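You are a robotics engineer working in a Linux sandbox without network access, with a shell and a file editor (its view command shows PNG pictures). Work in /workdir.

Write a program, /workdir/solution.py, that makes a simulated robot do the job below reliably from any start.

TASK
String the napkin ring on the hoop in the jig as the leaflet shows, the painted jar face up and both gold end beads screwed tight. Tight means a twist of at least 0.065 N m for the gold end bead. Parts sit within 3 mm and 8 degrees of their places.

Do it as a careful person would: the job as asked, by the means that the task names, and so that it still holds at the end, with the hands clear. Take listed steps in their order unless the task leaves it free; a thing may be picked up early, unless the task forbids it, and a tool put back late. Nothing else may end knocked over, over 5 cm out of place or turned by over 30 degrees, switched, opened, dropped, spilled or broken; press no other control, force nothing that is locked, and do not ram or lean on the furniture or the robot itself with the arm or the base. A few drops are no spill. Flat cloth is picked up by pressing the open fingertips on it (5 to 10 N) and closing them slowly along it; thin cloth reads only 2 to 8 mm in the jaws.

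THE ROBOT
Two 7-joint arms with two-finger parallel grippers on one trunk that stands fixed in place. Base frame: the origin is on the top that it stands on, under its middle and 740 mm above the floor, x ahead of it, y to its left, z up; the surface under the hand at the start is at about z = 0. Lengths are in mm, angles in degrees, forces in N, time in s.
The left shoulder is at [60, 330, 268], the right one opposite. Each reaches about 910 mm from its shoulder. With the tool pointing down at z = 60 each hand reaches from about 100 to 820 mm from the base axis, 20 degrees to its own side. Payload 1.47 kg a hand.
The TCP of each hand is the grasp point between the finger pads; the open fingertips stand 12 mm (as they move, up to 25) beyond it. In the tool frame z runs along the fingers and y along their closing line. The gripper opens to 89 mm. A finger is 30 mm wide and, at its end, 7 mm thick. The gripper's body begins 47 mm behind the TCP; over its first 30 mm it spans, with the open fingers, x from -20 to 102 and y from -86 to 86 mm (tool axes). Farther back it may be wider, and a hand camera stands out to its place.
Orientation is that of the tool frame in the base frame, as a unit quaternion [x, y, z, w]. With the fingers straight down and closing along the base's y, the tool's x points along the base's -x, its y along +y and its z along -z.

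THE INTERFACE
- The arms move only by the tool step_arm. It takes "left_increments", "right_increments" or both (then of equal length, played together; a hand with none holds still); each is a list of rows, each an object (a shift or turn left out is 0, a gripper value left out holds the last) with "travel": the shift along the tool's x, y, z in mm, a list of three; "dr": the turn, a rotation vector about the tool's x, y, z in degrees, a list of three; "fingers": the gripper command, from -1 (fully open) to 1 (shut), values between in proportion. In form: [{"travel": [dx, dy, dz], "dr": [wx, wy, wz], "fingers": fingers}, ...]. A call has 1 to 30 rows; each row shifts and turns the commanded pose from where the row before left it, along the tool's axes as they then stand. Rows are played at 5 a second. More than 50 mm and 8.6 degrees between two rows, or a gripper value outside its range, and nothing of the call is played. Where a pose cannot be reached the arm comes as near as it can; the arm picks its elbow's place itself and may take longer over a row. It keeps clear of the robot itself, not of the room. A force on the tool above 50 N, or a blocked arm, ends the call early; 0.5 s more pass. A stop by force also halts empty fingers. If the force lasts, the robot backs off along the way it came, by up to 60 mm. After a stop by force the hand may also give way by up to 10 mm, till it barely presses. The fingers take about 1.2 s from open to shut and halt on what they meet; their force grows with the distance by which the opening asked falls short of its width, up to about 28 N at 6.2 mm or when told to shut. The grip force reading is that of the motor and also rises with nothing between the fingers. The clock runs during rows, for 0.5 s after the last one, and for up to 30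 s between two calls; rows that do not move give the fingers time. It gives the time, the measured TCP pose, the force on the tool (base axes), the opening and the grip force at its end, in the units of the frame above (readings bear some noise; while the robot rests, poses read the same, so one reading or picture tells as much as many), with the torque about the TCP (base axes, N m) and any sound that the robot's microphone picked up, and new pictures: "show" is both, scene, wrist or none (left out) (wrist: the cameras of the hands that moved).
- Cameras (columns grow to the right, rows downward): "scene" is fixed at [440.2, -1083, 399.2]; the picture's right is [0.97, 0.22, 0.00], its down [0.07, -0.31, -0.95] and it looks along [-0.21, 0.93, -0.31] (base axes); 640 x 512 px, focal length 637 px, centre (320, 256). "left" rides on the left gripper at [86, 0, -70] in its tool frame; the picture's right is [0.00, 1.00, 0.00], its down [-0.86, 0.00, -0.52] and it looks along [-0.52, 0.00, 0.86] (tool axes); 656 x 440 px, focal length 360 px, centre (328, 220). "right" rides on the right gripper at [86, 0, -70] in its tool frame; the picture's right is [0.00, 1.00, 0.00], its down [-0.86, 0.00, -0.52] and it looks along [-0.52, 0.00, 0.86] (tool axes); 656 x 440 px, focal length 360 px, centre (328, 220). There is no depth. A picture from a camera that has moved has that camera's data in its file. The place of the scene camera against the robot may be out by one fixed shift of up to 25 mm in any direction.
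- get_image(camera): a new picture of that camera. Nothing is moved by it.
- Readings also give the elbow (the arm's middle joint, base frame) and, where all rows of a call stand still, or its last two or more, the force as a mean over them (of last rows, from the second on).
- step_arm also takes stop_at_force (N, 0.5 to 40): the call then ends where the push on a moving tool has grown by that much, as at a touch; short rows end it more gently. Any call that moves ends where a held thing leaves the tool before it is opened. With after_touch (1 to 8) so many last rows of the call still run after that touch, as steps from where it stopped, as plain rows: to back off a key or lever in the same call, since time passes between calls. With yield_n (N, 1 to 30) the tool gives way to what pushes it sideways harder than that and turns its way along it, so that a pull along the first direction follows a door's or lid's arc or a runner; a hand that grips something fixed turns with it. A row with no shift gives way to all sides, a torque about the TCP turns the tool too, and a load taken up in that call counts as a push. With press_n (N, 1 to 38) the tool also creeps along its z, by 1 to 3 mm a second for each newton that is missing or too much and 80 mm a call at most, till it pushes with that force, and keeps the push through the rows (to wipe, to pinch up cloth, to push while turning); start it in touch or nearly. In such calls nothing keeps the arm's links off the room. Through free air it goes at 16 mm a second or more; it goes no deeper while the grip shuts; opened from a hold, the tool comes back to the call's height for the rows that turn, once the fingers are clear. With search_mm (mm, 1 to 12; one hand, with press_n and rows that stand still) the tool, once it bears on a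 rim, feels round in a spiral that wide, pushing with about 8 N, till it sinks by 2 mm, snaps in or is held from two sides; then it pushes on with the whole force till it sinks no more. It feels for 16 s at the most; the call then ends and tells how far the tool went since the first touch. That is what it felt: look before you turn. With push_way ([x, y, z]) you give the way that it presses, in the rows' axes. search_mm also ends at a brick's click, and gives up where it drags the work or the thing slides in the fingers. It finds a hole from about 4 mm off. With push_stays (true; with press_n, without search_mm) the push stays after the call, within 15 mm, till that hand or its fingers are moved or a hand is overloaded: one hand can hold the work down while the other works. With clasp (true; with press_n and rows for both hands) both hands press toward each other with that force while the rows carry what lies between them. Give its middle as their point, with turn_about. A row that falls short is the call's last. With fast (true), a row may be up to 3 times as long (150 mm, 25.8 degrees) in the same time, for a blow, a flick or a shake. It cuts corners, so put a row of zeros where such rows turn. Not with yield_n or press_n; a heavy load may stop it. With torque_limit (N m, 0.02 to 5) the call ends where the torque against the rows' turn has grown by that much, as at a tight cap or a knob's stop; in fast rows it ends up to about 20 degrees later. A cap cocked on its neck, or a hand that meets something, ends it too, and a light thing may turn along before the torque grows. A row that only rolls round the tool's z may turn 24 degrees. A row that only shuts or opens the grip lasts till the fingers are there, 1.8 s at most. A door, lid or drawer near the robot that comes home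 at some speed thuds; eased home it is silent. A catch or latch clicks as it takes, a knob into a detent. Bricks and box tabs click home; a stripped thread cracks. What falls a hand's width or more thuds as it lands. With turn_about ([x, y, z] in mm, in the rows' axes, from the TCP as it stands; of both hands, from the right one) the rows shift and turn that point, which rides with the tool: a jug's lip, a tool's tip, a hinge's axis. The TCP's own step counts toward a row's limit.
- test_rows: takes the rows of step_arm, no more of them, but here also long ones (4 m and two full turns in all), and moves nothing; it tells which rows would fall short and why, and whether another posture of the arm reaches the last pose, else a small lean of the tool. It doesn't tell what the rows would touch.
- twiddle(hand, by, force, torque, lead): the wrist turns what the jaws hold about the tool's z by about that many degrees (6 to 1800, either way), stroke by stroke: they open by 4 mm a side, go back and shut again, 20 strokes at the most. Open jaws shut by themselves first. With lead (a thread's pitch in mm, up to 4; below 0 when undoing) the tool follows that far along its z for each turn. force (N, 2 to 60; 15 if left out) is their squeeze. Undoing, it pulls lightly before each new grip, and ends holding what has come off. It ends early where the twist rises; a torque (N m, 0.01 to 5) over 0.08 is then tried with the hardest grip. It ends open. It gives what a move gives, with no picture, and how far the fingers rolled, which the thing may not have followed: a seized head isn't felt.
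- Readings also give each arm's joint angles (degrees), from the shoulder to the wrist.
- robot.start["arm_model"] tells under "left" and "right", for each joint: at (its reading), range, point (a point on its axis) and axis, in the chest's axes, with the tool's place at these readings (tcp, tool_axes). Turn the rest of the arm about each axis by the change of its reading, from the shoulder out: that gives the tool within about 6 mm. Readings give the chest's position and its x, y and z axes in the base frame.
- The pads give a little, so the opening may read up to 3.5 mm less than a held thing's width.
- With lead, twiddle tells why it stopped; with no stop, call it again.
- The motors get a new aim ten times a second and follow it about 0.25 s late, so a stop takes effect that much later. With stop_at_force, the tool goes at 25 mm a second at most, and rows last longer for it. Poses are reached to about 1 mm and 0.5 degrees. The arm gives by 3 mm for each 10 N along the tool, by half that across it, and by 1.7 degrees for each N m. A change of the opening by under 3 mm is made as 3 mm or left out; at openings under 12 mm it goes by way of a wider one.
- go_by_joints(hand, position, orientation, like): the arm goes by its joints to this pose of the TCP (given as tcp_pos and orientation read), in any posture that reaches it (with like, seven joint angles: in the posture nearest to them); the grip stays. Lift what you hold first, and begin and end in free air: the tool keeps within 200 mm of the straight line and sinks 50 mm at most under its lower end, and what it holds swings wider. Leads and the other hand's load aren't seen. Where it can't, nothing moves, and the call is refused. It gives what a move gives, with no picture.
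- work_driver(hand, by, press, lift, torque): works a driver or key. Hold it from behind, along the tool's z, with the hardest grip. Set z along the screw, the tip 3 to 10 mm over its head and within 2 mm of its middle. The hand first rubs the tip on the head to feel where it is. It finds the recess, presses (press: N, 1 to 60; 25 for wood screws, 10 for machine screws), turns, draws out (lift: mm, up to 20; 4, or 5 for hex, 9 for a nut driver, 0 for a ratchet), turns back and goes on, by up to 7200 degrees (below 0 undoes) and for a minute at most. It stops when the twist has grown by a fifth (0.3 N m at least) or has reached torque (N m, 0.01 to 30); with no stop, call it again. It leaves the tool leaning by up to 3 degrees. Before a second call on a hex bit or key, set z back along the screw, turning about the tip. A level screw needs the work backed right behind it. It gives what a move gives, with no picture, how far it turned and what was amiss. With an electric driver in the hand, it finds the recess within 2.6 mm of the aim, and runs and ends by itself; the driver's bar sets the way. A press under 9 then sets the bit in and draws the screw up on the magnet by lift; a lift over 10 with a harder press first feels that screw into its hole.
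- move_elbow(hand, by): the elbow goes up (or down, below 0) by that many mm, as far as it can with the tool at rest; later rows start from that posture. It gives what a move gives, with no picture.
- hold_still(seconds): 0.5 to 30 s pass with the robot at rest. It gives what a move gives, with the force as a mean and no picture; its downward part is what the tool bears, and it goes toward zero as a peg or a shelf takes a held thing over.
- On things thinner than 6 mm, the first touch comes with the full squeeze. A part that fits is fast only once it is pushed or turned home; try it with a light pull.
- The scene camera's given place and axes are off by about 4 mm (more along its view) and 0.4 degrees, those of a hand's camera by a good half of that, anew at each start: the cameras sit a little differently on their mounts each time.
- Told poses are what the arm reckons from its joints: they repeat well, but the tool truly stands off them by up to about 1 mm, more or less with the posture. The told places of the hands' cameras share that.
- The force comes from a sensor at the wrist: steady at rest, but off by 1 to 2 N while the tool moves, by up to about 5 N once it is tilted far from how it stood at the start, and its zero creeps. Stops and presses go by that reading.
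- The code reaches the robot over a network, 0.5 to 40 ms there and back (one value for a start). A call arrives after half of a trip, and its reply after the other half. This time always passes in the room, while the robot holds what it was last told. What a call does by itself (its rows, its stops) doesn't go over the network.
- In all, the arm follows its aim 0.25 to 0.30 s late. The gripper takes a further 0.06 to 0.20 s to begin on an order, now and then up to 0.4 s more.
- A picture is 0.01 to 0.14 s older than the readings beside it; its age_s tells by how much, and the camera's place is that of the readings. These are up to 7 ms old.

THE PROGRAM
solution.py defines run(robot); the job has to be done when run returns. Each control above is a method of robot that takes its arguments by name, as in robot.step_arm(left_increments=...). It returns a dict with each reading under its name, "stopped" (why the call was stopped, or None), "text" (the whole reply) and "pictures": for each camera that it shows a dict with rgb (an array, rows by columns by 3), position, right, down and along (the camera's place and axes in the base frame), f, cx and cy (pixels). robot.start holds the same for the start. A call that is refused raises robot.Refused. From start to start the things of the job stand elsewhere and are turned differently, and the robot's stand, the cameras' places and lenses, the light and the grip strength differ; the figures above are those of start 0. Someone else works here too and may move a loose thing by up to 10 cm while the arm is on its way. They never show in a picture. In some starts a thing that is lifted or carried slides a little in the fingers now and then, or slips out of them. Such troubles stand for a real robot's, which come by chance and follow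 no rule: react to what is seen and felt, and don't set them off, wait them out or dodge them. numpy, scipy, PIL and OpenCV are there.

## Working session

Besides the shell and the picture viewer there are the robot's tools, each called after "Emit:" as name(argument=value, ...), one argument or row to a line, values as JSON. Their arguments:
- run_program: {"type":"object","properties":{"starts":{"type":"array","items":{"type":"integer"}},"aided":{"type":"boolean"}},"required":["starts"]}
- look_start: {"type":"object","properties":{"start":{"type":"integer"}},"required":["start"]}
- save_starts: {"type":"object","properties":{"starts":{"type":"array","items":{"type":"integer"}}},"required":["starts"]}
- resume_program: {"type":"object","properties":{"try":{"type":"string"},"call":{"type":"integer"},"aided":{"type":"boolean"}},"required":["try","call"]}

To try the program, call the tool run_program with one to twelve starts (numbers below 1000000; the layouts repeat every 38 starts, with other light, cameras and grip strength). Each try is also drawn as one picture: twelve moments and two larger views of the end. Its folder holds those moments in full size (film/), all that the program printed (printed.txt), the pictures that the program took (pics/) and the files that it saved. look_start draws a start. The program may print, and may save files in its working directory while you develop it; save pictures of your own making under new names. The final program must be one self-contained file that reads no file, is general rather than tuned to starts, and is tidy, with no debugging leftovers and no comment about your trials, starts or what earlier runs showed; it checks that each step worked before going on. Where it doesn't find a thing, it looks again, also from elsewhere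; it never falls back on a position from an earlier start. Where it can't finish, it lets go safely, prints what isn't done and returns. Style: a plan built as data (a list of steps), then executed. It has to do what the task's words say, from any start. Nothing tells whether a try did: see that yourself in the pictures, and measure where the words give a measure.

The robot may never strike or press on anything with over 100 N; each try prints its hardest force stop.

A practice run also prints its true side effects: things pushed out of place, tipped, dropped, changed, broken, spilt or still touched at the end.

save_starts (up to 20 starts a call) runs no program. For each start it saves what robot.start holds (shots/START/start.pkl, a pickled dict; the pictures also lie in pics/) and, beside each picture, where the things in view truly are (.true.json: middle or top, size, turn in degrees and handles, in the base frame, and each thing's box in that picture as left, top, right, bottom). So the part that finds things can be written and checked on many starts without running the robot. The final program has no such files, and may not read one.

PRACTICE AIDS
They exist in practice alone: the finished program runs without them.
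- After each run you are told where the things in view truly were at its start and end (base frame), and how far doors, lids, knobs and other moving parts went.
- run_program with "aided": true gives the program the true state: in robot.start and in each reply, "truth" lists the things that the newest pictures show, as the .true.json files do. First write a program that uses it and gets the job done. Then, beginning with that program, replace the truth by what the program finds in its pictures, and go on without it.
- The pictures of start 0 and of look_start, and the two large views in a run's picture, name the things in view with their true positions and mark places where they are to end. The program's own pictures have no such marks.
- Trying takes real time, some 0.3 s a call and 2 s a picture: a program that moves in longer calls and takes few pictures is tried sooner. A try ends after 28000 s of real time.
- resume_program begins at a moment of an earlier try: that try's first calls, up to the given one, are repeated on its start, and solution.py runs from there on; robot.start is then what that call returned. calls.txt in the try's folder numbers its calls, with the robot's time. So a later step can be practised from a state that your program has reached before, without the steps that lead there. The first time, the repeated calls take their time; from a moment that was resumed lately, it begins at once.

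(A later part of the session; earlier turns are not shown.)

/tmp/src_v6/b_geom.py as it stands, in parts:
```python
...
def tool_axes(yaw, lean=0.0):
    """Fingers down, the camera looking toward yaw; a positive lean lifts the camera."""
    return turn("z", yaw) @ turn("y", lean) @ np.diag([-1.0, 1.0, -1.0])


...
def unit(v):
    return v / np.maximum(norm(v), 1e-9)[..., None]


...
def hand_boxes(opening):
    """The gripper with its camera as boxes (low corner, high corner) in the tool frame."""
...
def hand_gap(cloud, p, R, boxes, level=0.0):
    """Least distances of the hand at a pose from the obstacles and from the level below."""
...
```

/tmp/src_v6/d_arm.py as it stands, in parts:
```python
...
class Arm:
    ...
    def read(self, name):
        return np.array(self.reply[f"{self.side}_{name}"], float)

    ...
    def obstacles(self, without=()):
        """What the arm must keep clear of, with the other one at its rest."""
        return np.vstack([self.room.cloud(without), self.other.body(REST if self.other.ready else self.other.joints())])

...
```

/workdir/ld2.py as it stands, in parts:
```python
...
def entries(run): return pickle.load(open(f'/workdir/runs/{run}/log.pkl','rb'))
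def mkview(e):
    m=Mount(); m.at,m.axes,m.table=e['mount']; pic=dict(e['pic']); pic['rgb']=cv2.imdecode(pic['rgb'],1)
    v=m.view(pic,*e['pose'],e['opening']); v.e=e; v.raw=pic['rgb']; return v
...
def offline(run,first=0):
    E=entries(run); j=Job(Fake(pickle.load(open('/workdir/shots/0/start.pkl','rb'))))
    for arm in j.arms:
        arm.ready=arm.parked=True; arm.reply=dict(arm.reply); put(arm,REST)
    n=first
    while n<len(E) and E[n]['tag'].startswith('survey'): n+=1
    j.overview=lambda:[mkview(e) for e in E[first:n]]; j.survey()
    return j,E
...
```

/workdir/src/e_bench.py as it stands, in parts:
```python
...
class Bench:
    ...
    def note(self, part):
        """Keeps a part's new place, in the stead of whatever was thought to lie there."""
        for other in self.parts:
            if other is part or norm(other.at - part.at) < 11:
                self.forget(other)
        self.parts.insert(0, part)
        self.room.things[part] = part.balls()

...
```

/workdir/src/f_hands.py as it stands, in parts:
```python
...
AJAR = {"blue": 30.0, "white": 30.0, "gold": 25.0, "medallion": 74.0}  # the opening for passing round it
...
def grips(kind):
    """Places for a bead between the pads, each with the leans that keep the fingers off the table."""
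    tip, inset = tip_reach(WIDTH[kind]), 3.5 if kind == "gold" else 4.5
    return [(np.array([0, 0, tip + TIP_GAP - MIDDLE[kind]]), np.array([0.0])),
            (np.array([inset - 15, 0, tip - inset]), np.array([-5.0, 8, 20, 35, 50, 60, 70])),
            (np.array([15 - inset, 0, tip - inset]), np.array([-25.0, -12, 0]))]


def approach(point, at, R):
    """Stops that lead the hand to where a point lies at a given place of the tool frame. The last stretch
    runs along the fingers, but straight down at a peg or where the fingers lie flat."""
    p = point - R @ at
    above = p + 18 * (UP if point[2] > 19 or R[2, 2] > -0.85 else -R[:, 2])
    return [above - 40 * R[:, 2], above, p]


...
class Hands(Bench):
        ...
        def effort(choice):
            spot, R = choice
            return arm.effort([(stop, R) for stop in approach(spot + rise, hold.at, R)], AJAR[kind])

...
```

```bash
cd /workdir && cat src/b_geom.py; tail -40 runs/041_start63/dev.txt
```

```text
# ---------------------------------------------------------------- geometry

UP = np.array([0.0, 0.0, 1.0])


class Trouble(Exception):
    """A move or a check has failed."""


def turn(axis, degrees):
    """Rotation matrix, or a stack of them, about the x, y or z axis."""
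    a = np.radians(np.asarray(degrees, float))
    i, j = {"x": (1, 2), "y": (2, 0), "z": (0, 1)}[axis]
    R = np.tile(np.eye(3), a.shape + (1, 1))
    R[..., i, i] = R[..., j, j] = np.cos(a)
    R[..., j, i] = np.sin(a)
    R[..., i, j] = -np.sin(a)
    return R


def tool_axes(yaw, lean=0.0):
    """Fingers down, the camera looking toward yaw; a positive lean lifts the camera."""
    return turn("z", yaw) @ turn("y", lean) @ np.diag([-1.0, 1.0, -1.0])


def norm(v):
    return np.linalg.norm(v, axis=-1)


def unit(v):
    return v / np.maximum(norm(v), 1e-9)[..., None]


def wrap(degrees, period=360.0):
    return (degrees + period / 2) % period - period / 2


def heading(v):
    return np.degrees(np.arctan2(v[1], v[0]))


def angle(a, b):
    return np.degrees(np.arccos(np.clip(np.sum(unit(a) * unit(b), -1), -1, 1)))


def grid(*axes):
    """All points of a grid, one a row."""
    return np.stack(np.meshgrid(*axes, indexing="ij"), -1).reshape(-1, len(axes)).astype(float)


def ring(count):
    """Unit vectors round the z axis."""
    return turn("z", np.arange(count) * 360.0 / count)[:, :, 0]


def all_ways(count):
    """Unit vectors spread evenly over the sphere."""
    z = 1 - (2 * np.arange(count) + 1) / count
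    return turn("z", np.arange(count) * 137.508)[:, :, 0] * np.sqrt(1 - z * z)[:, None] + np.outer(z, UP)


@dataclass
class Frame:
    """Where a thing stands: a point of it and its turn about the vertical."""
    at: np.ndarray
    yaw: float

    def place(self, local):
        return self.at + np.asarray(local, float) @ turn("z", self.yaw).T

    def local(self, points):
        return (np.asarray(points, float) - self.at) @ turn("z", self.yaw)


# ---------------------------------------------------------------- the arm's build

UPPER_ARM = np.array([52.5, 0.0, 293.0])
FOREARM = np.array([-77.5, 0.0, 342.5])
WRIST = np.array([-76.0, 0.0, 246.7])
# Balls (x, y, z, radius) that fill each link, in the frame that Kinematics.frames gives for it.
LINKS = [np.array(link, float) for link in (
    [[0, 0, 0, 56], [0, 76, 0, 50], [0, 76, 55, 50], [0, 76, 110, 50], [0, 0, 110, 54], [0, 0, 165, 50]],
    [[15, -5, 220, 52], [52, 8, 293, 54], [52, -62, 293, 52]],
    [[-40, -65, 40, 48], [-77, -58, 85, 52], [-77, 0, 85, 50], [-77, 0, 130, 48], [-77, 0, 175, 46]],
    [[0, -18, -120, 46], [0, -44, -80, 44], [0, -46, -40, 44], [0, -44, 0, 47]],
    [[0, 6, 0, 48], [-38, 0, 0, 46], [-76, 0, -10, 48], [-76, 0, 30, 44], [-76, 0, 70, 44]])]
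OPEN = 88.8


def tip_reach(opening):
    """How far the fingertips stand beyond the TCP."""
    return float(np.interp(opening, [0, 13, 22, 31, 44, 55, 67, 78, OPEN],
                           [24.3, 25.3, 25.4, 24.9, 23.6, 21.9, 19.5, 16.4, 12.4]))


def hand_boxes(opening):
    """The gripper with its camera as boxes (low corner, high corner) in the tool frame."""
    pad, tip = opening / 2, tip_reach(opening)
    boxes = [((-16, -pad - 46, -70), (16, pad + 46, tip - 56)),
             ((-24, -53, -100), (24, 53, -45)),
             ((-38, -54, -160), (38, 54, -80)),
             ((-55, -20, -130), (-20, 20, -82)),
             ((20, -16, -125), (104, 16, -50))]
    for thick, top, end in ((7, tip - 12, tip), (13.5, tip - 38, tip - 12), (30, tip - 58, tip - 38)):
        boxes += [((-15, pad, top), (15, pad + thick, end)), ((-15, -pad - thick, top), (15, -pad, end))]
    return np.array(boxes, float)


class Kinematics:
    """Forward and inverse kinematics of one arm."""

    def __init__(self, start, side):
        model = start["arm_model"][side]
        self.shoulder = np.add(model["point"][0], start["chest position"])
        sign = np.sign(model["axis"][0][2])
        self.signs = np.array([sign, 1, sign, 1, sign, 1, sign])
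        self.range = np.array(model["range"], float)

    def frames(self, q):
        """Origin and axes of each link, from the shoulder to the wrist, for joint angles q (one set or many)."""
        q = np.asarray(q, float) * self.signs
        root = turn("z", q[..., 0]) @ turn("y", q[..., 1])
        upper = root @ turn("z", q[..., 2])
        fore = upper @ turn("y", q[..., 3])
        fork = fore @ turn("z", q[..., 4])
        elbow = self.shoulder + upper @ UPPER_ARM
        wrist = elbow + fore @ FOREARM
        return [(self.shoulder, root), (self.shoulder, upper), (elbow, fore), (wrist, fork),
                (wrist, fork @ turn("y", q[..., 5]))]

    def forward(self, q):
        """The TCP and the tool's axes in a posture."""
        wrist, hand = self.frames(q)[-1]
        return wrist + hand @ WRIST, hand @ turn("z", q[6] * self.signs[6] + 180)

    def links(self, q):
        """Balls that fill the arm in a posture, from the shoulder to the gripper."""
        return np.vstack([np.column_stack([at + link[:, :3] * [1, self.signs[0], 1] @ axes.T, link[:, 3]])
                          for (at, axes), link in zip(self.frames(q), LINKS)])

    def inverse(self, p, R):
        """Postures that reach a pose, found in closed form for each of many last joint angles."""
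        q7 = np.arange(-165.0, 166.0, 3.0)
        hand = R @ turn("z", -q7 - 180)
        span = p - hand @ WRIST - self.shoulder
        bend = (norm(span) ** 2 - norm(UPPER_ARM) ** 2 - norm(FOREARM) ** 2) / (2 * norm(UPPER_ARM) * norm(FOREARM))
        q7, hand, span, bend = (a[np.abs(bend) < 0.97] for a in (q7, hand, span, bend))
        q4 = np.degrees(np.arccos(bend)) + angle(UPPER_ARM, FOREARM)
        knee = turn("y", q4)
        line, side = unit(UPPER_ARM + knee @ FOREARM), np.broadcast_to([0.0, 1.0, 0.0], span.shape)
        rest = np.stack([line, np.cross(side, line), side], 1)
        fore = np.einsum("nij,nj->ni", rest, knee[:, :, 2])
        # The elbow swings round the shoulder-wrist line till the forearm is square to the wrist's hinge.
        line, hinge = unit(span), hand[:, :, 1]
        along = np.sum(line * hinge, 1)
        across = hinge - along[:, None] * line
        swing = -fore[:, 0] * along / (fore[:, 1] * np.maximum(norm(across), 1e-9))
        found = []
        for way in (1, -1):
            aside = way * np.sqrt(np.clip(1 - swing ** 2, 0, 1))
            out = swing[:, None] * unit(across) + aside[:, None] * np.cross(line, unit(across))
            upper = np.stack([line, out, np.cross(line, out)], -1) @ rest
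            W = np.swapaxes(upper @ knee, 1, 2) @ hand
            q = np.degrees([np.arctan2(upper[:, 1, 2], upper[:, 0, 2]), np.arccos(np.clip(upper[:, 2, 2], -1, 1)),
                            np.arctan2(upper[:, 2, 1], -upper[:, 2, 0]), np.radians(q4),
                            np.arctan2(-W[:, 0, 1], W[:, 1, 1]), np.arctan2(-W[:, 2, 0], W[:, 2, 2]),
                            np.radians(q7)]).T[np.abs(swing) <= 1]
            found += [q, wrap(q * [1, -1, 1, 1, 1, 1, 1] + [180, 0, 180, 0, 0, 0, 0])]
        q = np.vstack(found) * self.signs
        return q[self.slack(q).min(1) > 4]

    def slack(self, q):
        return np.minimum(q - self.range[:, 0], self.range[:, 1] - q)

    def strain(self, q):
        """How awkward postures are: elbow low, links twisted, wrist flipped, joints near their ends."""
        _, _, (elbow, _), (wrist, _), _ = self.frames(q)
        line = unit(wrist - self.shoulder)
        out = elbow - self.shoulder
        out = unit(out - np.sum(out * line, -1)[..., None] * line)
        swing = angle(out, UP - line[..., 2:] * line)
        tight = np.clip(1 - self.slack(q) / [25, 25, 25, 18, 25, 25, 45], 0, 1)
        flipped = np.clip((np.abs(q[..., 4]) - 80) / 40, 0, 1)
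        twisted = (q[..., 2] / 90) ** 2 + (q[..., 4] / 90) ** 2
        return (swing / 30) ** 2 + twisted + 4 * flipped + 3 * (tight ** 2).sum(-1)


# ---------------------------------------------------------------- what is in the way

def balls(points, radius):
    points = np.reshape(points, (-1, 3))
    return np.column_stack([points, np.full(len(points), float(radius))])


def block(low, high, radius):
    """Balls that line the inside of a box."""
    low, high = np.add(low, radius), np.subtract(high, radius)
    points = grid(*[np.linspace(a, b, int(np.ceil((b - a) / (1.2 * radius))) + 1) for a, b in zip(low, high)])
    return points[(np.isclose(points, low) | np.isclose(points, high)).any(1)]


def rod(a, b, radius):
    return balls(np.linspace(a, b, int(norm(np.subtract(b, a)) / radius) + 2), radius)


def trunk():
    """The camera mast between the arms, with its foot and bracket."""
    foot = np.vstack([ring(36) * 44 + z * UP for z in (6, 15, 25, 35)] + [ring(18) * 30 + z * UP for z in (50, 70)])
    return np.vstack([balls(foot, 9), balls(block((-110, -27, 82), (82, 27, 98), 8), 13),
                      rod((0, 0, 98), (-150, 0, 700), 26)])


class Room:
    """Obstacles by name, as balls (x, y, z, radius). The hand keeps over level; stale: things may have moved."""

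    def __init__(self):
        self.things = {"trunk": trunk()}
        self.level, self.stale = 0.0, True

    def cloud(self, without=()):
        return np.vstack([points for name, points in self.things.items() if name not in without])


def hand_gap(cloud, p, R, boxes, level=0.0):
    """Least distances of the hand at a pose from the obstacles and from the level below."""
    middle, half = boxes.mean(1), (boxes[:, 1] - boxes[:, 0]) / 2
    height = (p[2] + middle @ R[2] - half @ np.abs(R[2])).min() - level
    local = (cloud[:, :3] - p) @ R
    near = (np.abs(local - [30, 0, -65]) < np.add([120, 135, 135], cloud[:, 3:])).all(1)
    outside = np.maximum(np.abs(local[near, None] - middle) - half, 0)
    gaps = np.sqrt(np.einsum("ijk,ijk->ij", outside, outside).min(1, initial=1e6)) - cloud[near, 3]
    return gaps.min(initial=40.0), height


def ball_gap(a, b):
    squares = (a[:, :3] ** 2).sum(1)[:, None] + (b[:, :3] ** 2).sum(1) - 2 * a[:, :3] @ b[:, :3].T
    return (np.sqrt(np.maximum(squares, 0)) - a[:, 3:] - b[:, 3]).min()


def in_sight(cloud, eye, point, margin):
    """Whether the line of sight to a point passes all obstacles by a margin, but for its last stretch."""
    way, length = unit(eye - point), norm(eye - point)
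    along = np.clip((cloud[:, :3] - point) @ way, 14, length)
    return (norm(cloud[:, :3] - point - along[:, None] * way) - cloud[:, 3]).min() > margin
 1245 #815     = spot_ball (v189) white [ 142.3 -273.5   11.1] (6 6 4) -> ([ 142.3 -273.5   11.1] 1.94) 
 1256 #822     = spot_ball (v189 v190) white [ 144. -280.   15.] (15 15 11) -> ([ 143.3 -279.6    8.6] 1.71) 
 1256 #822     = spot_ball (v189 v190) white [ 143.3 -279.6    8.6] (6 6 4) -> ([ 143.3 -279.6    8.6] 1.72) 
 1256 #822     = fit_ball (v189 v190) white [ 143.3 -279.6    8.6] (1 1 1) -> ([ 143.46 -279.59    8.08] 0.89) 
 1256 #822     = find_hole  -> ([-0.06 -0.91 -0.41] 2.40) tilt 66
 1256 #822     = fit_ball (v189 v190) white [ 143.46 -279.59    8.4 ] (1 1 0.02) -> ([ 143.41 -278.95    8.4 ] 0.75) 
 1256 #822    < inspect  -> True white[ 143.4 -279.     8.4] tilt 66 az -94 TRUE white bea [143, -280, 8] y45 t114
 1256 #822    !! set_out no hand can get at the white part
 1256 #822   !! thread no hand can get at the white part
 1256 #822  > thread  white 1
 1256 #822   > set_out  white (1)
 1256 #822    > survey 
 1296 #860    < survey  -> None medallion[ 339. -399.   24.] yaw 128.0 | blue[ 248. -338.   22.] | blue[30. 56. 15.] | white[ 140. -284.    7.] | white[ 150. -272.   22.] | white[ 842. -188.   22.] | white[ 856. -204.   22.] | white[118. 442.  15.] | pink[  72. -136.   15.] | pink[  60. -208.   15.] | pink[  48. -218.    7.] | pink[  56. -138.    7.] | gold[228.  76.  15.] | gold[ 440. -484.    7.] | gold[ 208. -224.   22.] | gold[ 292. -312.   15.] | gold[  62. -232.    7.] jig Frame(at=array([ 237., -282.,    0.]), yaw=np.float64(134.4))
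 1296 #860    > inspect  white[ 140. -284.    7.]
 1314 #865     = spot_ball (v203) white [ 140. -284.   15.] (15 15 11) -> ([ 143.9 -280.5    7.8] 1.94) 
 1314 #865     = spot_ball (v203) white [ 143.9 -280.5    7.8] (6 6 4) -> ([ 143.9 -280.5    7.8] 1.93) 
 1336 #879     = spot_ball (v203 v204) white [ 140. -284.   15.] (15 15 11) -> ([ 143.3 -279.6    8.7] 1.68) 
 1336 #879     = spot_ball (v203 v204) white [ 143.3 -279.6    8.7] (6 6 4) -> ([ 143.3 -279.6    8.7] 1.69) 
 1336 #879     = fit_ball (v203 v204) white [ 143.3 -279.6    8.7] (1 1 1) -> ([ 143.44 -279.67    8.09] 0.93) 
 1336 #879     = find_hole  -> ([-0.02 -0.88 -0.48] 2.93) tilt 61
 1336 #879     = fit_ball (v203 v204) white [ 143.44 -279.67    8.4 ] (1 1 0.02) -> ([ 143.31 -279.35    8.4 ] 0.90) 
 1336 #879    < inspect  -> True white[ 143.3 -279.4    8.4] tilt 61 az -91 TRUE white bea [143, -280, 8] y45 t114
 1336 #879    !! set_out no hand can get at the white part
 1336 #879   !! thread no hand can get at the white part
 1336 #879  > thread  white 1
 1336 #879   > set_out  white (1)
 1336 #879    > survey 
 1380 #918    < survey  -> None medallion[ 339. -399.   24.] yaw 128.0 | white[ 144. -280.   15.] | white[ 240. -398.   22.] | white[   2. -150.   22.] | white[ 328. -328.   22.] | white[ 276. -368.   22.] | pink[  54. -212.    7.] | pink[  70. -136.   15.] | pink[  66. -202.   22.] | pink[  58. -146.    7.] | gold[ 440. -484.    7.] | gold[226.  76.   7.] | gold[  66. -228.   15.] | gold[ 292. -310.   22.] | gold[  38. -100.    7.] jig Frame(at=array([ 237., -282.,    0.]), yaw=np.float64(134.4))
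 1380 #918    > inspect  white[ 144. -280.   15.]
 1399 #923     = spot_ball (v217) white [ 144. -280.   15.] (15 15 11) -> ([ 143.3 -280.2    8.4] 1.97) 
 1399 #923     = spot_ball (v217) white [ 143.3 -280.2    8.4] (6 6 4) -> ([ 143.3 -280.2    8.4] 2.02) 
 1406 #928     = spot_ball (v217 v218) white [ 144. -280.   15.] (15 15 11) -> ([ 143.3 -280.     8.3] 1.90) 
 1406 #928     = spot_ball (v217 v218) white [ 143.3 -280.     8.3] (6 6 4) -> ([ 143.3 -280.     8.3] 1.89) 
 1406 #928     = fit_ball (v217 v218) white [ 143.3 -280.     8.3] (1 1 1) -> ([ 143.24 -279.89    8.17] 0.99) 
 1406 #928     = find_hole  -> ([-0.11 -0.93 -0.34] 1.60) tilt 70
 1406 #928     = fit_ball (v217 v218) white [ 143.24 -279.89    8.4 ] (1 1 0.02) -> ([ 143.17 -279.69    8.4 ] 0.94) 
 1406 #928    < inspect  -> True white[ 143.2 -279.7    8.4] tilt 70 az -97 TRUE white bea [143, -280, 8] y45 t114
 1406 #928    !! set_out no hand can get at the white part
 1406 #928   !! thread no hand can get at the white part
 1420 #935  END cpu 304 real 2654 pics 219
```

```bash
cd /workdir && ls runs/041_start63 | head; cat > t_63.py <<'EOF'
exec(open('/workdir/ld2.py').read())
E=entries('041_start63')
idx=[i for i,e in enumerate(E) if e['tag'].startswith('survey') and (i==0 or not E[i-1]['tag'].startswith('survey'))]
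print(idx,len(E))
j,E=offline('041_start63',idx[-1])
print([(p.kind,p.at.round()) for p in j.parts], list(j.room.things))
b=[p for p in j.parts if p.kind=='white'][0]
b.at=np.array([143.2,-279.7,8.4]); b.hole=unit(np.array([-0.06,-0.91,-0.41])); j.note(b)
for arm in j.arms:
  for gi,(at,leans) in enumerate(grips('white')):
    for lean in leans:
        row=[]
        for yaw in range(0,360,15):
            R=tool_axes(yaw,lean)
            poses=[(s,R) for s in approach(b.at,at,R)]
            cloud,boxes=arm.obstacles([b]),hand_boxes(AJAR['white'])
            gap,h=np.min([arm.hand_gap(p,R,boxes,cloud,0) for p,R in poses],0)
            e=arm.effort(poses,AJAR['white'],[b]) if gap>-1 else np.inf
            row.append(f"{gap:4.0f}{'*' if np.isfinite(e) else ' '}")
        print(arm.side[0],gi,f"{lean:4.0f}",''.join(row))
cv2.imwrite('/tmp/v63.png',np.hstack([mkview(E[-2]).raw[...,::-1],mkview(E[-1]).raw[...,::-1]]))
EOF
python t_63.py
```

```text
calls.txt
dev.txt
film
film.png
log.pkl
moves.pkl
pics
printed.txt
solution.py
[0, 65, 79, 93, 107, 121, 135, 149, 163, 177, 191, 205] 219
[('medallion', array([ 339., -399.,   24.])), ('blue', array([ 14., -58.,  15.])), ('blue', array([-50., -58.,   7.])), ('white', array([ 144., -280.,   15.])), ('white', array([  54., -432.,    7.])), ('white', array([ 240., -398.,   22.])), ('white', array([   2., -150.,   22.])), ('white', array([ 328., -328.,   22.])), ('pink', array([  54., -212.,    7.])), ('pink', array([  70., -136.,   15.])), ('pink', array([  66., -202.,   22.])), ('pink', array([  58., -146.,    7.])), ('gold', array([ 440., -484.,    7.])), ('gold', array([226.,  76.,   7.])), ('gold', array([  66., -228.,   15.])), ('gold', array([ 292., -310.,   22.])), ('gold', array([  38., -100.,    7.]))] ['trunk', 'leaflet',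 'jig', 'hoop', 'bead board', 'bead board pegs', 'medallion board', 'medallion board pegs', Part(kind='medallion', at=array([ 339., -399.,   24.]), hole=None, yaw=np.float64(128.0)), Part(kind='white', at=array([ 144., -280.,   15.]), hole=None, yaw=0.0), Part(kind='white', at=array([  54., -432.,    7.]), hole=None, yaw=0.0), Part(kind='pink', at=array([  54., -212.,    7.]), hole=None, yaw=0.0), Part(kind='pink', at=array([  70., -136.,   15.]), hole=None, yaw=0.0), Part(kind='pink', at=array([  66., -202.,   22.]), hole=None, yaw=0.0), Part(kind='gold', at=array([ 440., -484.,    7.]), hole=None, yaw=0.0), Part(kind='gold', at=array([226.,  76.,   7.]), hole=None, yaw=0.0)]
l 0    0  -38  -61  -72  -65  -52  -37  -40  -47  -48  -48  -47  -39  -31  -33  -33  -33  -32  -37  -40  -47  -48  -48  -47  -39 
l 1   -5  -54  -61  -72  -70  -53  -58  -53  -53  -48  -45  -35  -28  -28  -23  -12  -13  -15  -18  -28  -36  -46  -48  -54  -56 
l 1    8  -38  -61  -72  -65  -45  -33  -40  -49  -48  -48  -46  -52  -44  -50  -47  -50  -42  -52  -43  -46  -48  -48  -48  -40 
l 1   20  -38  -56  -57  -58  -41  -21  -26  -40  -47  -48  -53  -56  -72  -72  -72  -72  -72  -59  -51  -53  -48  -47  -39  -25 
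l 1   35  -25  -29  -27  -29  -27  -17  -18  -27  -41  -48  -54  -65  -72  -72  -72  -72  -72  -66  -64  -53  -48  -40  -26  -18 
l 1   50  -14  -10   -9   -9  -11  -14  -15  -18  -30  -44  -54  -65  -72  -72  -72  -72  -72  -70  -64  -53  -43  -28  -17  -15 
l 1   60  -12   -9   -9   -9   -9  -12  -13  -15  -23  -40  -54  -65  -72  -72  -72  -72  -72  -70  -64  -53  -39  -22  -14  -13 
l 1   70   -9   -9   -9   -9   -9   -9  -11  -12  -19  -35  -53  -65  -70  -70  -72  -70  -70  -70  -64  -51  -33  -18  -12  -11 
l 2  -25  -72  -72  -72  -72  -72  -59  -55  -53  -48  -45  -35  -22  -12   -9   -9   -2   -7  -12  -23  -36  -46  -48  -54  -60 
l 2  -12  -58  -61  -72  -70  -56  -59  -45  -49  -48  -48  -45  -35  -27  -21  -18  -20  -22  -26  -36  -46  -48  -48  -49  -56 
l 2    0  -38  -61  -68  -65  -52  -33  -35  -39  -47  -48  -53  -48  -37  -43  -40  -43  -39  -47  -49  -53  -48  -47  -39  -30 
r 0    0  -38  -61  -72  -65  -52  -37  -40  -47  -48  -48  -47  -39  -31  -33  -30  -33  -32  -37  -40  -47  -48  -48  -47  -39 
r 1   -5  -54  -61  -72  -70  -53  -58  -53  -53  -48  -45  -35  -24  -15  -13  -10  -13  -15  -18  -28  -36  -46  -48  -54  -56 
r 1    8  -38  -61  -72  -65  -45  -33  -40  -49  -48  -48  -46  -52  -44  -50  -47  -50  -42  -52  -43  -46  -48  -48  -48  -40 
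r 1   20  -38  -56  -57  -58  -41  -21  -26  -40  -47  -48  -53  -56  -72  -72  -72  -72  -72  -59  -51  -53  -48  -47  -39  -25 
r 1   35  -25  -29  -27  -29  -27  -17  -18  -27  -41  -48  -54  -65  -72  -72  -72  -72  -72  -66  -64  -53  -48  -40  -26  -18 
r 1   50  -14  -10   -9   -9  -11  -14  -15  -18  -30  -44  -54  -65  -72  -72  -72  -72  -72  -70  -64  -53  -43  -28  -17  -15 
r 1   60  -12   -9   -9   -9   -9  -12  -13  -15  -23  -40  -54  -65  -72  -72  -72  -72  -72  -70  -64  -53  -39  -22  -14  -13 
r 1   70   -9   -9   -9   -9   -9   -9  -11  -12  -19  -35  -53  -65  -70  -70  -72  -70  -70  -70  -64  -51  -33  -18  -12  -11 
r 2  -25  -72  -72  -72  -72  -72  -59  -55  -53  -48  -45  -35  -22  -12   -9   -9   -2   -7  -12  -23  -36  -46  -48  -54  -60 
r 2  -12  -58  -61  -72  -70  -56  -59  -45  -49  -48  -48  -45  -35  -22  -21  -18  -20  -22  -26  -36  -46  -48  -48  -49  -56 
r 2    0  -38  -61  -68  -65  -52  -33  -35  -39  -47  -48  -53  -48  -37  -43  -40  -43  -39  -47  -49  -53  -48  -47  -39  -30 
```

View /tmp/v63.png

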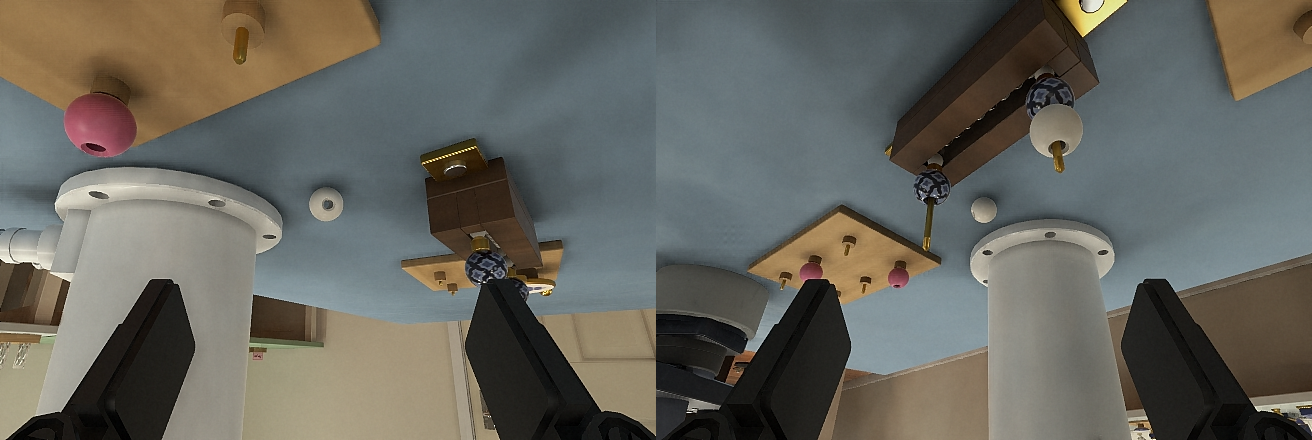

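View /workdir/runs/041_start63/film.png

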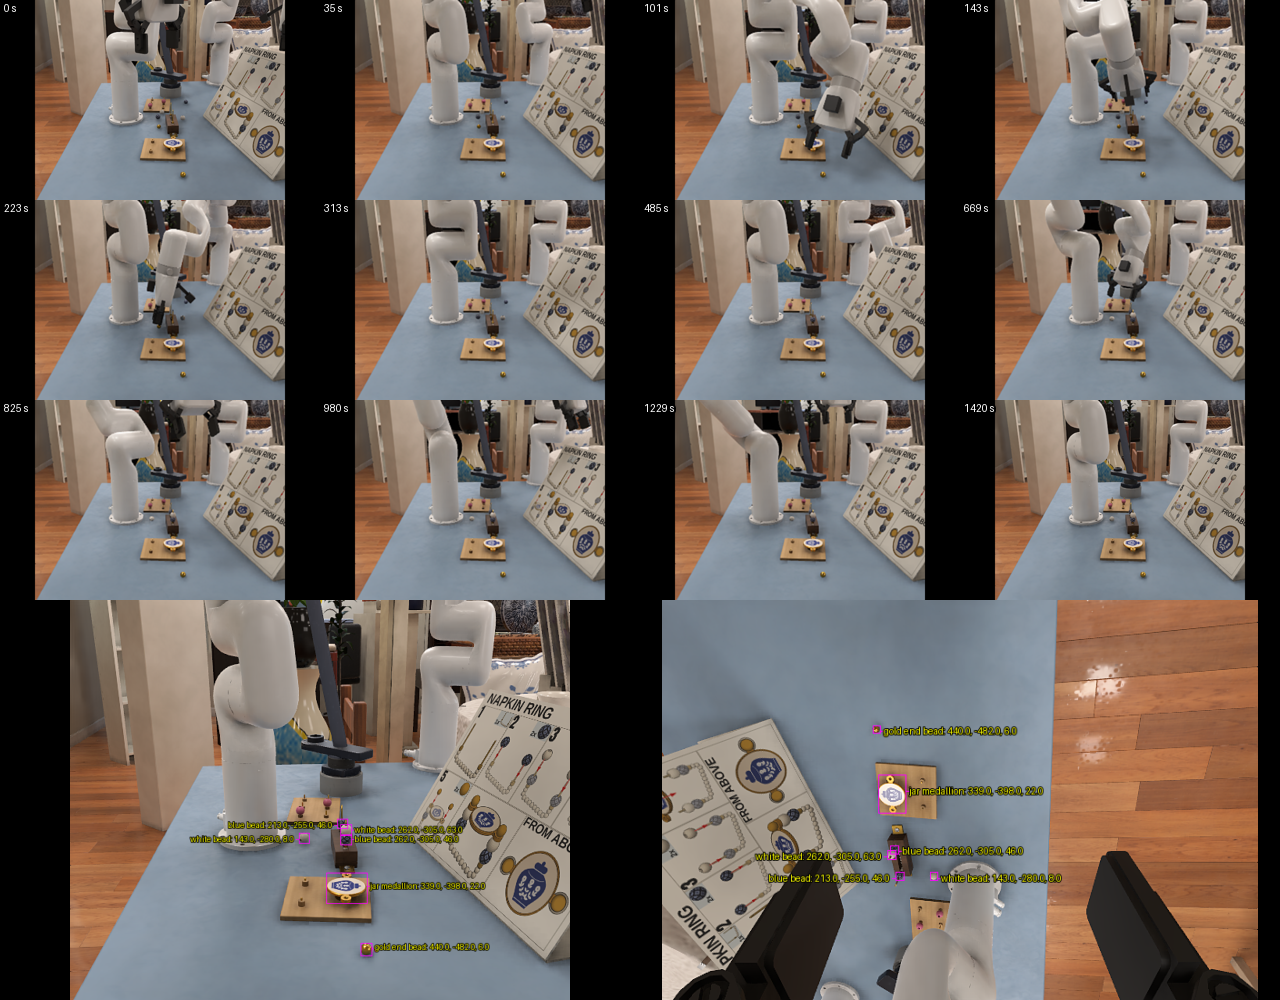

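```bash
cd /workdir && cat > t_63.py <<'EOF'
exec(open('/workdir/ld2.py').read())
j,E=offline('041_start63',205)
b=[p for p in j.parts if p.kind=='white'][0]
b.at=np.array([143.2,-279.7,8.4]); b.hole=unit(np.array([-0.06,-0.91,-0.41])); j.note(b)
at=grips('white')[2][0]
for arm in j.arms:
    for lean in (-38,-35,-32,-28,-25,-20):
        row=[]
        for yaw in range(170,270,5):
            R=tool_axes(yaw,lean)
            poses=[(s,R) for s in approach(b.at,at,R)]
            cloud,boxes=arm.obstacles([b]),hand_boxes(AJAR['white'])
            gap,h=np.min([arm.hand_gap(p,R,boxes,cloud,0) for p,R in poses],0)
            e=arm.effort(poses,AJAR['white'],[b]) if gap>-1 else np.inf
            row.append(f"{gap:4.0f}{'*' if np.isfinite(e) else ' '}")
        print(arm.side[0],f"{lean:4.0f} h{h:.1f}",''.join(row))
EOF
python t_63.py; cat t_cov.py | head -60
```

```text
l  -38 h2.4  -17  -16  -16  -15  -14  -13  -11   -9   -9   -9   -9   -9  -10  -11  -13  -14  -15  -16  -16  -17 
l  -35 h2.5  -17  -16  -16  -15  -14  -13  -11   -9   -9   -9   -8   -9  -10  -12  -13  -14  -15  -16  -17  -18 
l  -32 h2.5  -18  -17  -16  -15  -14  -13  -11  -10   -9   -8   -7   -9  -10  -12  -13  -15  -16  -16  -17  -18 
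l  -28 h2.7  -17  -13  -12  -10   -9   -9   -9   -9   -9   -6   -5   -4   -3   -5   -7   -9  -10  -12  -14  -18 
l  -25 h2.8  -19  -15  -12  -10   -9   -9   -9   -9   -9   -6   -1   -2   -3   -5   -7   -9  -11  -12  -16  -20 
l  -20 h3.0  -22  -19  -15  -11  -10   -9   -9   -9   -9   -6   -2   -4   -5   -6   -8  -10  -12  -16  -20  -23 
r  -38 h2.4  -17  -16  -16  -15  -14  -13  -11   -9   -9   -9   -9   -9  -10  -11  -13  -14  -15  -16  -16  -17 
r  -35 h2.5  -17  -16  -16  -15  -14  -13  -11   -9   -9   -9   -8   -9  -10  -12  -13  -14  -15  -16  -17  -18 
r  -32 h2.5  -18  -17  -16  -15  -14  -13  -11  -10   -9   -8   -7   -9  -10  -12  -13  -15  -16  -16  -17  -18 
r  -28 h2.7  -17  -13  -12  -10   -9   -9   -9   -9   -9   -6   -5   -4   -3   -5   -7   -9  -10  -12  -14  -18 
r  -25 h2.8  -19  -15  -12  -10   -9   -9   -9   -9   -9   -6   -1   -2   -3   -5   -7   -9  -11  -12  -16  -20 
r  -20 h3.0  -22  -19  -15  -11  -10   -9   -9   -9   -9   -6   -2   -4   -5   -6   -8  -10  -12  -16  -20  -23 
exec(''.join(open('src/'+f).read() for f in ('a_head.py','b_geom.py','c1_view.py','c2_find.py','d_arm.py'))+open('ld.py').read())
import json
st=pickle.load(open('shots/0/start.pkl','rb'))
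class Rb: start=st
room=Room(); room.level=285
L,Rr=Arm(Rb,'left',room),Arm(Rb,'right',room); L.other,Rr.other=Rr,L
for arm,s in ((L,1),(Rr,-1)):
    q,_=arm.posture(arm.kinematics.shoulder*[1,1,0]+[220,s*250,350],tool_axes(-s*150)); arm.rest_posture=q
pic=dict(st['pictures']['left']); pic['rgb']=np.full_like(pic['rgb'],128)
beads=np.array([t['centre'] for s in range(38) for c in ('scene','left','right') for t in json.load(open(f'shots/{s}/pics/000_{c}.true.json'))['things'] if t['name'].endswith('bead')])
ims=[]
for poses in ([((480,290),-170,31),((720,110),170,31),((470,60),180,25),((320,130),-160,10)],
  [((400,440),-150,25),((560,290),-170,31),((720,110),170,31),((470,60),180,25),((320,130),-160,10),((250,60),-170,20)]):
    views=[]
    for arm,s in ((L,1),(Rr,-1)):
        for (x,y),yaw,lean in poses:
            R=tool_axes(s*yaw,lean); p=np.array([x,s*y,435.])-R@CAMERA_AT
            q,strain=arm.posture(p,R)
            if s>0: print((x,y),strain, q is not None and hand_gap(arm.obstacles()[1],p,R,hand_boxes(OPEN),285))
            v=Mount().view(pic,p,R,88.8)
            for y in (-330,330): v.hide(np.vstack([ring(12)*68+[60,y,z] for z in (0,300)]))
            v.hide(np.vstack([ring(12)*56,ring(12)*56+[0,0,40]])); v.hide(grid([-110,85],[-30,30],[75,105]))
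            views.append(v)
    ch=Chart(views,2.0)
    n=sum(~np.isnan(v.at_points(ch.points)[...,0]) for v in views)
    im=cv2.applyColorMap(np.uint8(np.minimum(n,6)*42),cv2.COLORMAP_JET)[...,::-1].copy()
    for b in beads: cv2.circle(im,(int((b[1]+660)/2),int((b[0]+60)/2)),2,(255,255,255),-1)
    ims.append(im[::-1,::-1])
dv.sheet(ims,2,'v/o.png')
```

```bash
cd /workdir && ./mk.sh && wc -l solution.py && awk 'length>120' solution.py | head; python -m pyflakes solution.py 2>&1 | head; python -c "import solution"; grep -n "open(\|pickle\|truth\|print(" solution.py; cat src/c1_view.py src/c3_close.py
```

```text
1787 solution.py
python3.13: No module named pyflakes
1776:            print(f"{step.text}: {trouble}")
1785:        print("Not done: " + "; ".join(step.text for step in left) + ".")
1787:        print("The napkin ring is strung and both end beads are tight.")

# ---------------------------------------------------------------- pictures

CAMERA_AT = np.array([86.0, 0.0, -70.0])
CAMERA_TILT = 31.27
CAMERA_AXES = np.array([[0.0, 1, 0], [-1, 0, 0], [0, 0, 1]]) @ turn("y", CAMERA_TILT)
TABLE_HUE = np.array([-0.14, 0.11])


def sample(image, uv):
    """An image's values at pixel places of any shape; NaN outside it."""
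    rows = np.float32(uv - 0.5).reshape(-1, uv.shape[-2], 2)
    values = cv2.remap(image, rows, None, cv2.INTER_LINEAR, borderValue=(np.nan,) * 4)
    return values.reshape(uv.shape[:-1] + image.shape[2:])


class View:
    """A picture with its camera. Its tones are brightness and two hues, as logarithms relative to the table."""

    def __init__(self, picture, at, axes, table=None):
        self.at, self.axes, self.f = at, axes, picture["f"]
        self.middle = np.array([picture["cx"], picture["cy"]])
        self.rgb = np.float32(picture["rgb"])
        r, g, b = np.log(self.rgb + 6).transpose(2, 0, 1)
        tones = np.dstack([0.3 * r + 0.55 * g + 0.15 * b, r - g, b - g])
        self.table = self.table_tone(tones, table)
        self.tones = np.float32(tones - self.table)

    @staticmethod
    def table_tone(tones, known):
        few = cv2.blur(tones, (5, 5))[::4, ::4].reshape(-1, 3)
        hue = TABLE_HUE if known is None else known[1:]
        for spread in (0.2, 0.12, 0.07) if known is None else (0.1, 0.06):
            like = few[(norm(few[:, 1:] - hue) < spread) & (few[:, 0] > 4.1)]
            if len(like) < 600:
                return np.r_[4.9, TABLE_HUE] if known is None else known
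            hue = np.median(like[:, 1:], 0)
        return np.r_[np.percentile(like[:, 0], 60), hue]

    def project(self, points):
        local = (points - self.at) @ self.axes.T
        depth = local[..., 2:]
        return np.where(depth > 20, self.middle + self.f * local[..., :2] / np.maximum(depth, 20), -1e4)

    def at_points(self, points, image=None):
        return sample(self.tones if image is None else image, self.project(points))

    def way_to(self, point):
        return unit(point - self.at)

    def within(self, p, R):
        """The same view, with its camera given in another frame."""
        view = copy.copy(self)
        view.at, view.axes = (self.at - p) @ R, self.axes @ R
        return view

    def facing(self, point):
        """Two unit vectors square to the line of sight to a point."""
        way = self.way_to(point)
        right = unit(np.cross(self.axes[1], way))
        return np.array([right, np.cross(way, right)])


def hide(views, corners):
    """Blanks the convex body with these corners in the views."""
    for view in views:
        uv = view.project(corners)
        uv = np.int32(np.round(uv[uv[:, 0] > -1e4]))
        if len(uv):
            covered = cv2.fillConvexPoly(np.zeros(view.rgb.shape[:2], np.uint8), cv2.convexHull(uv), 1) > 0
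            view.tones[covered] = view.rgb[covered] = np.nan


def find_edges(image, uv, normals, reach):
    """How far along each normal the nearest strong edge lies (pixels), and how strong it is.
    In an image of one channel, only edges that rise along the normal count."""
    steps = np.arange(-reach - 2, reach + 2.01, 0.25)
    profile = sample(image, uv[:, None] + steps[:, None] * normals[:, None]).reshape(len(uv), len(steps), -1)
    slope = ndimage.gaussian_filter1d(profile, 2.5, axis=1, order=1, truncate=3)[:, 7:-7] * 4
    slope = np.nan_to_num(slope[..., 0] if image.ndim == 2 else norm(slope))
    steps, rows = steps[7:-7], np.arange(len(uv))
    peak = 1 + np.argmax((slope * np.exp(-0.4 * (steps / reach) ** 2))[:, 1:-1], 1)
    before, top, after = slope[rows, peak - 1], slope[rows, peak], slope[rows, peak + 1]
    shift = np.clip(0.5 * (before - after) / np.minimum(before - 2 * top + after, -1e-9), -2, 2)
    return steps[peak] + 0.25 * shift, np.where(np.isnan(profile).any((1, 2)), 0, top)


def fit_outline(outline, images, guess, spread, reaches, weak):
    """Fits an outline to the edges in images. outline(x) gives, for each image, the pixel places of
    its points and of points a little further along it. Returns x and the share of points on an edge."""
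    x, guess, spread = (np.array(a, float) for a in (guess, guess, spread))
    for reach in reaches:
        targets, normals, weights = [], [], []
        for image, (uv, further) in zip(images, outline(x)):
            normal = unit(further - uv) @ [[0, -1], [1, 0]]
            offset, strength = find_edges(image, uv, normal, reach)
            targets.append(uv + offset[:, None] * normal)
            normals.append(normal)
            weights.append(np.clip(strength / weak - 1, 0, 1))
        targets, normals, weights = map(np.concatenate, (targets, normals, weights))

        def misses(x):
            return np.sum((np.vstack([uv for uv, _ in outline(x)]) - targets) * normals, 1)

        miss = misses(x)
        slopes = np.column_stack([(misses(x + step) - miss) / step.sum() for step in np.diag(spread) * 0.01])
        change = np.zeros(len(x))
        for width in np.geomspace(reach, 0.15 * reach + 0.2, 8):
            weighted = slopes.T * weights / (1 + ((miss + slopes @ change) / width) ** 2) ** 2
            change = -np.linalg.solve(weighted @ slopes + np.diag(spread ** -2.0),
                                      weighted @ miss + (x - guess) / spread ** 2)
        x = x + change
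    return x, np.mean((np.abs(misses(x)) < 0.9) & (weights > 0))


class Mount:
    """How the camera truly sits on the hand, found from where the open fingers show in its pictures."""

    EDGES = np.array([[[15, -52.29, 2], [15, -52.22, 9.5]],
                      [[15, -50.5, 11.05], [15, -47, 11.05]],
                      [[11, -44.4, 10.7], [-10, -44.4, 10.6]],
                      [[-14.06, -44.4, 6], [-14.02, -44.4, -12]]], float)

    def __init__(self):
        self.at, self.axes, self.table, self.known = CAMERA_AT, CAMERA_AXES, None, False

    @staticmethod
    def placed(x):
        return CAMERA_AT + x[:3], CAMERA_AXES @ Rotation.from_rotvec(x[3:], degrees=True).as_matrix()

    def calibrate(self, pictures):
        edges = np.vstack([self.EDGES, self.EDGES[:, ::-1] * [1, -1, 1]])
        points = np.vstack([np.linspace(a, b, 12) for a, b in edges])
        further = points + np.repeat(unit(edges[:, 1] - edges[:, 0]), 12, 0)
        camera = View(pictures[0], CAMERA_AT, CAMERA_AXES)

        def outline(x):
            camera.at, camera.axes = self.placed(x)
            return [(camera.project(points), camera.project(further))] * len(pictures)

        images = [np.float32(picture["rgb"]).mean(2) for picture in pictures]
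        darkest = ndimage.gaussian_filter(np.minimum(np.mean(images, 0), 90), 1.5)
        spread = np.array([3, 3, 3, 0.05, 0.05, 0.2])
        shifts = grid(*[np.arange(-6, 6.1, 1.0)] * 3)
        scores = []
        for shift in shifts:
            uv, ahead = outline(np.r_[shift, 0, 0, 0])[0]
            out = 2.5 * unit(ahead - uv) @ [[0, -1], [1, 0]]
            scores.append(np.nansum(sample(darkest, uv + out) - sample(darkest, uv - out)))
        guess = np.r_[shifts[np.argmax(scores)], 0, 0, 0]
        x, share = fit_outline(outline, images, guess, spread, (4, 2, 1.5), 4.0)
        self.at, self.axes = self.placed(x)
        self.known = share > 0.6
        return self.known

    def view(self, picture, p, R, opening):
        view = View(picture, p + R @ self.at, self.axes @ R.T, self.table)
        self.table = view.table
        for low, high in hand_boxes(opening)[-6:]:
            hide([view], p + grid(*zip(low - 0.4, high + 0.4)) @ R.T)
        return view


# ---------------------------------------------------------------- measuring things from near by

WAYS = all_ways(1500)
SHADE = (4, 1.6, 1.6)
MARKS = {"blue": 8.8, "white": 7.4, "gold": 5.1}  # how far from a bead's middle its pattern or its hole shows
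CLEAR_BALL = {"blue": 0.45, "white": 0.7, "gold": 0.7}  # the least scores at which a bead counts as seen
CLEAR_HOLE = {"blue": 0.1, "white": 0.2, "gold": 0.38}
EYELETS = POSTS * [1, 1, 0]
FACE, THICKNESS = np.array([25.35, 27.35, 0]), 4.2
# Half the width of the painted jar at heights of the medallion's face, from its foot to its lid.
JAR = {-21: 8.7, -17.5: 9.4, -8.8: 13.8, -4: 15.6, 0.5: 16.3, 4.4: 15.4, 8.2: 12, 11.3: 6.5, 15: 7.7, 17.7: 6}
CLEAR_JAR = 0.6


def ball_map(view, kind, guess):
    """For a square facing the camera round a guess, half a mm a cell: how well a bead's colour and rim show there."""
    radius, steps = RADIUS[kind], np.arange(-32, 32.1, 0.5)
    square = guess + grid(steps, steps).reshape(len(steps), -1, 2) @ view.facing(guess)
    cells = grid(steps, steps)[:, ::-1].reshape(len(steps), -1, 2) * 2 + len(steps) / 2
    rgb = cv2.GaussianBlur(view.at_points(square, view.rgb), (3, 3), 0.7)
    like = likeness(cv2.GaussianBlur(view.at_points(square), (11, 11), 2.5), kind, slack=SHADE)
    colour = rim = 0
    for way in ring(40)[:, :2] * 2:
        inner, outer, beyond = (sample(rgb, cells + way * (radius + r)) for r in (-0.7, 0.7, 2.1))
        rim += np.nan_to_num(np.tanh(norm(outer - inner) / 30) - 0.7 * np.tanh(norm(beyond - outer) / 30))
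        colour += np.nan_to_num(sample(like, cells + way * radius * 0.6) - sample(like, cells + way * (radius + 3)))
    return np.float32(0.7 * colour + rim) / 40


def spot_ball(views, kind, guess, reach):
    """Where, within reach of a guess, the views best show a bead of this kind, and how clearly (1 is clear enough)."""
    maps, best = [ball_map(view, kind, guess) for view in views], guess
    for span in (np.array(reach), np.minimum(reach, 1.5)):
        places = best + grid(*[np.linspace(-r, r, 2 * int(np.clip(r, 5, 15)) + 1) for r in span])
        shown = 0
        for view, image in zip(views, maps):
            sight = places - view.at
            flat = sight * (norm(guess - view.at) / (sight @ view.way_to(guess)))[:, None] @ view.facing(guess).T
            shown += np.nan_to_num(sample(image, flat[:, ::-1] * 2 + len(image) / 2)) / len(views)
        index = np.argmax(shown - 0.003 * norm(places - guess))
        best = places[index]
    return best, shown[index] / CLEAR_BALL[kind]


def fit_ball(views, kind, guess, spread):
    """A bead's middle from its outline in the views, and the share of the outline that shows."""
    circle = ring(48)[:, :2]

    def outline(at):
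        rims = [view.project(at + RADIUS[kind] * circle @ view.facing(at)) for view in views]
        return [(rim, np.roll(rim, -1, 0) - np.roll(rim, 1, 0) + rim) for rim in rims]

    return fit_outline(outline, [view.rgb for view in views], guess, spread, (2, 1.5), 2.5)


def surface(view, kind, at):
    """A bead's brightness, less its slow changes, in each of WAYS, and how squarely the view shows each."""
    way = view.way_to(at)
    centre = fit_ball([view], kind, spot_ball([view], kind, at, (2, 2, 2))[0], (1, 1, 1))[0]
    centre -= way * ((centre - at) @ way)
    light = view.at_points(centre + MARKS[kind] * WAYS)[:, 0]
    weight = np.clip((WAYS @ -way - 0.3) / 0.3, 0, 1) * ~np.isnan(light)
    light = np.nan_to_num(light)
    light = np.minimum(light, np.percentile(light[weight > 0], 50 if kind == "gold" else 90))
    near = np.exp(7 * (WAYS @ WAYS.T)) * weight
    return light - near @ light / near.sum(1), weight


def find_hole(surfaces, kind):
    """The way that a bead's hole opens, and how clearly it shows: as a dark spot, or as the blue lattice's axis."""
    cosines = np.clip(WAYS @ WAYS.T, -1, 1)
    light, weight = sum(a * b for a, b in surfaces), sum(b for _, b in surfaces)
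    if kind == "blue":
        east = unit(np.cross(UP, WAYS))
        around = np.exp(5j * np.arctan2(np.cross(WAYS, east) @ WAYS.T, east @ WAYS.T))
        across, band = 6.3 * np.arcsin(cosines), np.abs(cosines) < 0.93
        waves = [(band * np.cos(n * across) * around ** n) @ light / weight.sum() for n in (1, 2)]
        spins = np.exp(2j * np.pi * np.arange(24) / 24)
        score = -np.real(np.outer(waves[0], spins) + np.outer(waves[1], spins ** 2)).min(1)
    else:
        cap = (cosines if kind == "gold" else np.abs(cosines)) > np.cos(1.5 / MARKS[kind])
        score = -(cap @ light) / (cap @ weight + 0.5 * cap.sum(1) / (1 + (kind != "gold")))
    return WAYS[np.argmax(score)], score.max() / CLEAR_HOLE[kind]


def spot_post(views, guess, low):
    """Where the views best show a post's tip, judged by its stretch above the height low, and how clearly."""
    stretch = np.outer(np.linspace(low, 79, 10) - guess[2], UP)
    images = [np.dstack([cv2.GaussianBlur(view.rgb, (3, 3), 0.6), view.tones[..., 2]]) for view in views]
    best = guess
    for steps in (np.arange(-6, 6.1, 0.3), np.arange(-0.5, 0.51, 0.05)):
        places, score = best + grid(steps, steps, [0]), 0
        for view, image in zip(views, images):
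            side = unit(np.cross(UP, view.way_to(guess)))
            shown = {s: view.at_points(places[:, None] + stretch + s * side, image)
                     for s in (-2.7, -1.9, -1.1, 1.1, 1.9, 2.7)}
            for way in (-1, 1):
                inner, outer, beyond = (shown[way * s] for s in (1.1, 1.9, 2.7))
                across, outside = outer - inner, beyond - outer
                edge = np.tanh(norm(across[..., :3]) / 40) - 0.7 * np.tanh(norm(outside[..., :3]) / 40)
                brass = np.tanh(3 * across[..., 3])
                score += np.nan_to_num(edge + brass).mean(1) / (4 * len(views))
        index = np.argmax(score - 0.004 * norm(places - guess) ** 2)
        best = places[index]
    return best, score[index]


def placed(x):
    """The point and the axes that six numbers stand for (one set or many): x, y, z, roll, pitch, yaw."""
    return x[..., :3], turn("z", x[..., 5]) @ turn("y", x[..., 4]) @ turn("x", x[..., 3])


def painting():
    """Points of the medallion's face, and their weights with the jar either way round: its ink, less the white."""
    points = grid(np.arange(-22, 23, 2.0), np.arange(-24, 25, 2.0), [0])
    points = points[norm(points / [23, 25, 1]) < 1]
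    jar = np.abs(points[:, 0]) < np.interp(points[:, 1], list(JAR), list(JAR.values()), 0, 0)
    ink = jar & (norm((points - [0, -5, 0]) / [12.5, 10.5, 1]) > 1)  # its middle is strewn with white flowers
    weights = ink / ink.sum() - ~jar / np.sum(~jar)
    return points, np.column_stack([weights, weights[::-1]])


def spot_medallion(views, guess, reach):
    """Where, within reach of a guess, the views best show the painted jar, and how clearly (1 is clear enough).
    A swarm of places is drawn ever closer round the best of them."""
    (points, weights), chance = painting(), np.random.default_rng(0)
    inks = [np.tanh(3 * (view.tones[..., 2] - view.tones[..., 1] + 0.15)) for view in views]
    places = guess + reach * chance.uniform(-1, 1, (4000, 6))
    for scatter in (2, 1.4, 1, 0.6, 0.3, 0.15):
        at, axes = placed(places)
        face = at[:, None] + points @ np.swapaxes(axes, 1, 2)
        shown = np.mean([np.nan_to_num(view.at_points(face, ink)) for view, ink in zip(views, inks)], 0)
        scores = (shown @ weights).max(1) / (2 * shown.std(1) + 0.15)
        best = places[np.argsort(-scores)[:25]]
        places = np.repeat(best, 32, 0) + scatter * chance.normal(0, (1, 1, 1.5, 3, 3, 4), (800, 6))
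        places = np.clip(places, guess - reach, guess + reach)
    return best[0], scores.max() / CLEAR_JAR


def medallion_outline(views, x):
    """Where the painted face, and then the eyelets, show in each view when the middle of the top is placed at x."""
    at, axes = placed(x)
    arc = ring(24)[ring(24)[:, 0] > -0.6]
    out, outlines = np.vstack([-arc, arc]), []
    eyelets = np.repeat(EYELETS, len(arc), 0) + 7.25 * out
    for view in views:
        wall = np.sum(out * ((view.at - at) @ axes - eyelets), 1) > 0
        for edge, way in ((ring(48) * FACE, ring(48)), (eyelets - np.outer(wall, THICKNESS * UP), out)):
            outlines.append([view.project(at + points @ axes.T) for points in (edge, edge + 0.3 * np.cross(UP, way))])
    return outlines


def fit_medallion(views, guess, reach):
    """The medallion's place as six numbers, found by its jar and made exact by its outline, and whether the jar
    shows clearly. The face is told from its gold rim in the blue channel."""
    x, clarity = spot_medallion(views, guess, np.array(reach))
    images = [image for view in views for image in (view.rgb[..., 2].copy(), view.rgb)]
    spread = np.clip(np.divide(reach, 3), 0.1, 3)
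    return fit_outline(lambda x: medallion_outline(views, x), images, x, spread, (6, 4, 2, 1.5), 2.5)[0], clarity >= 1
```

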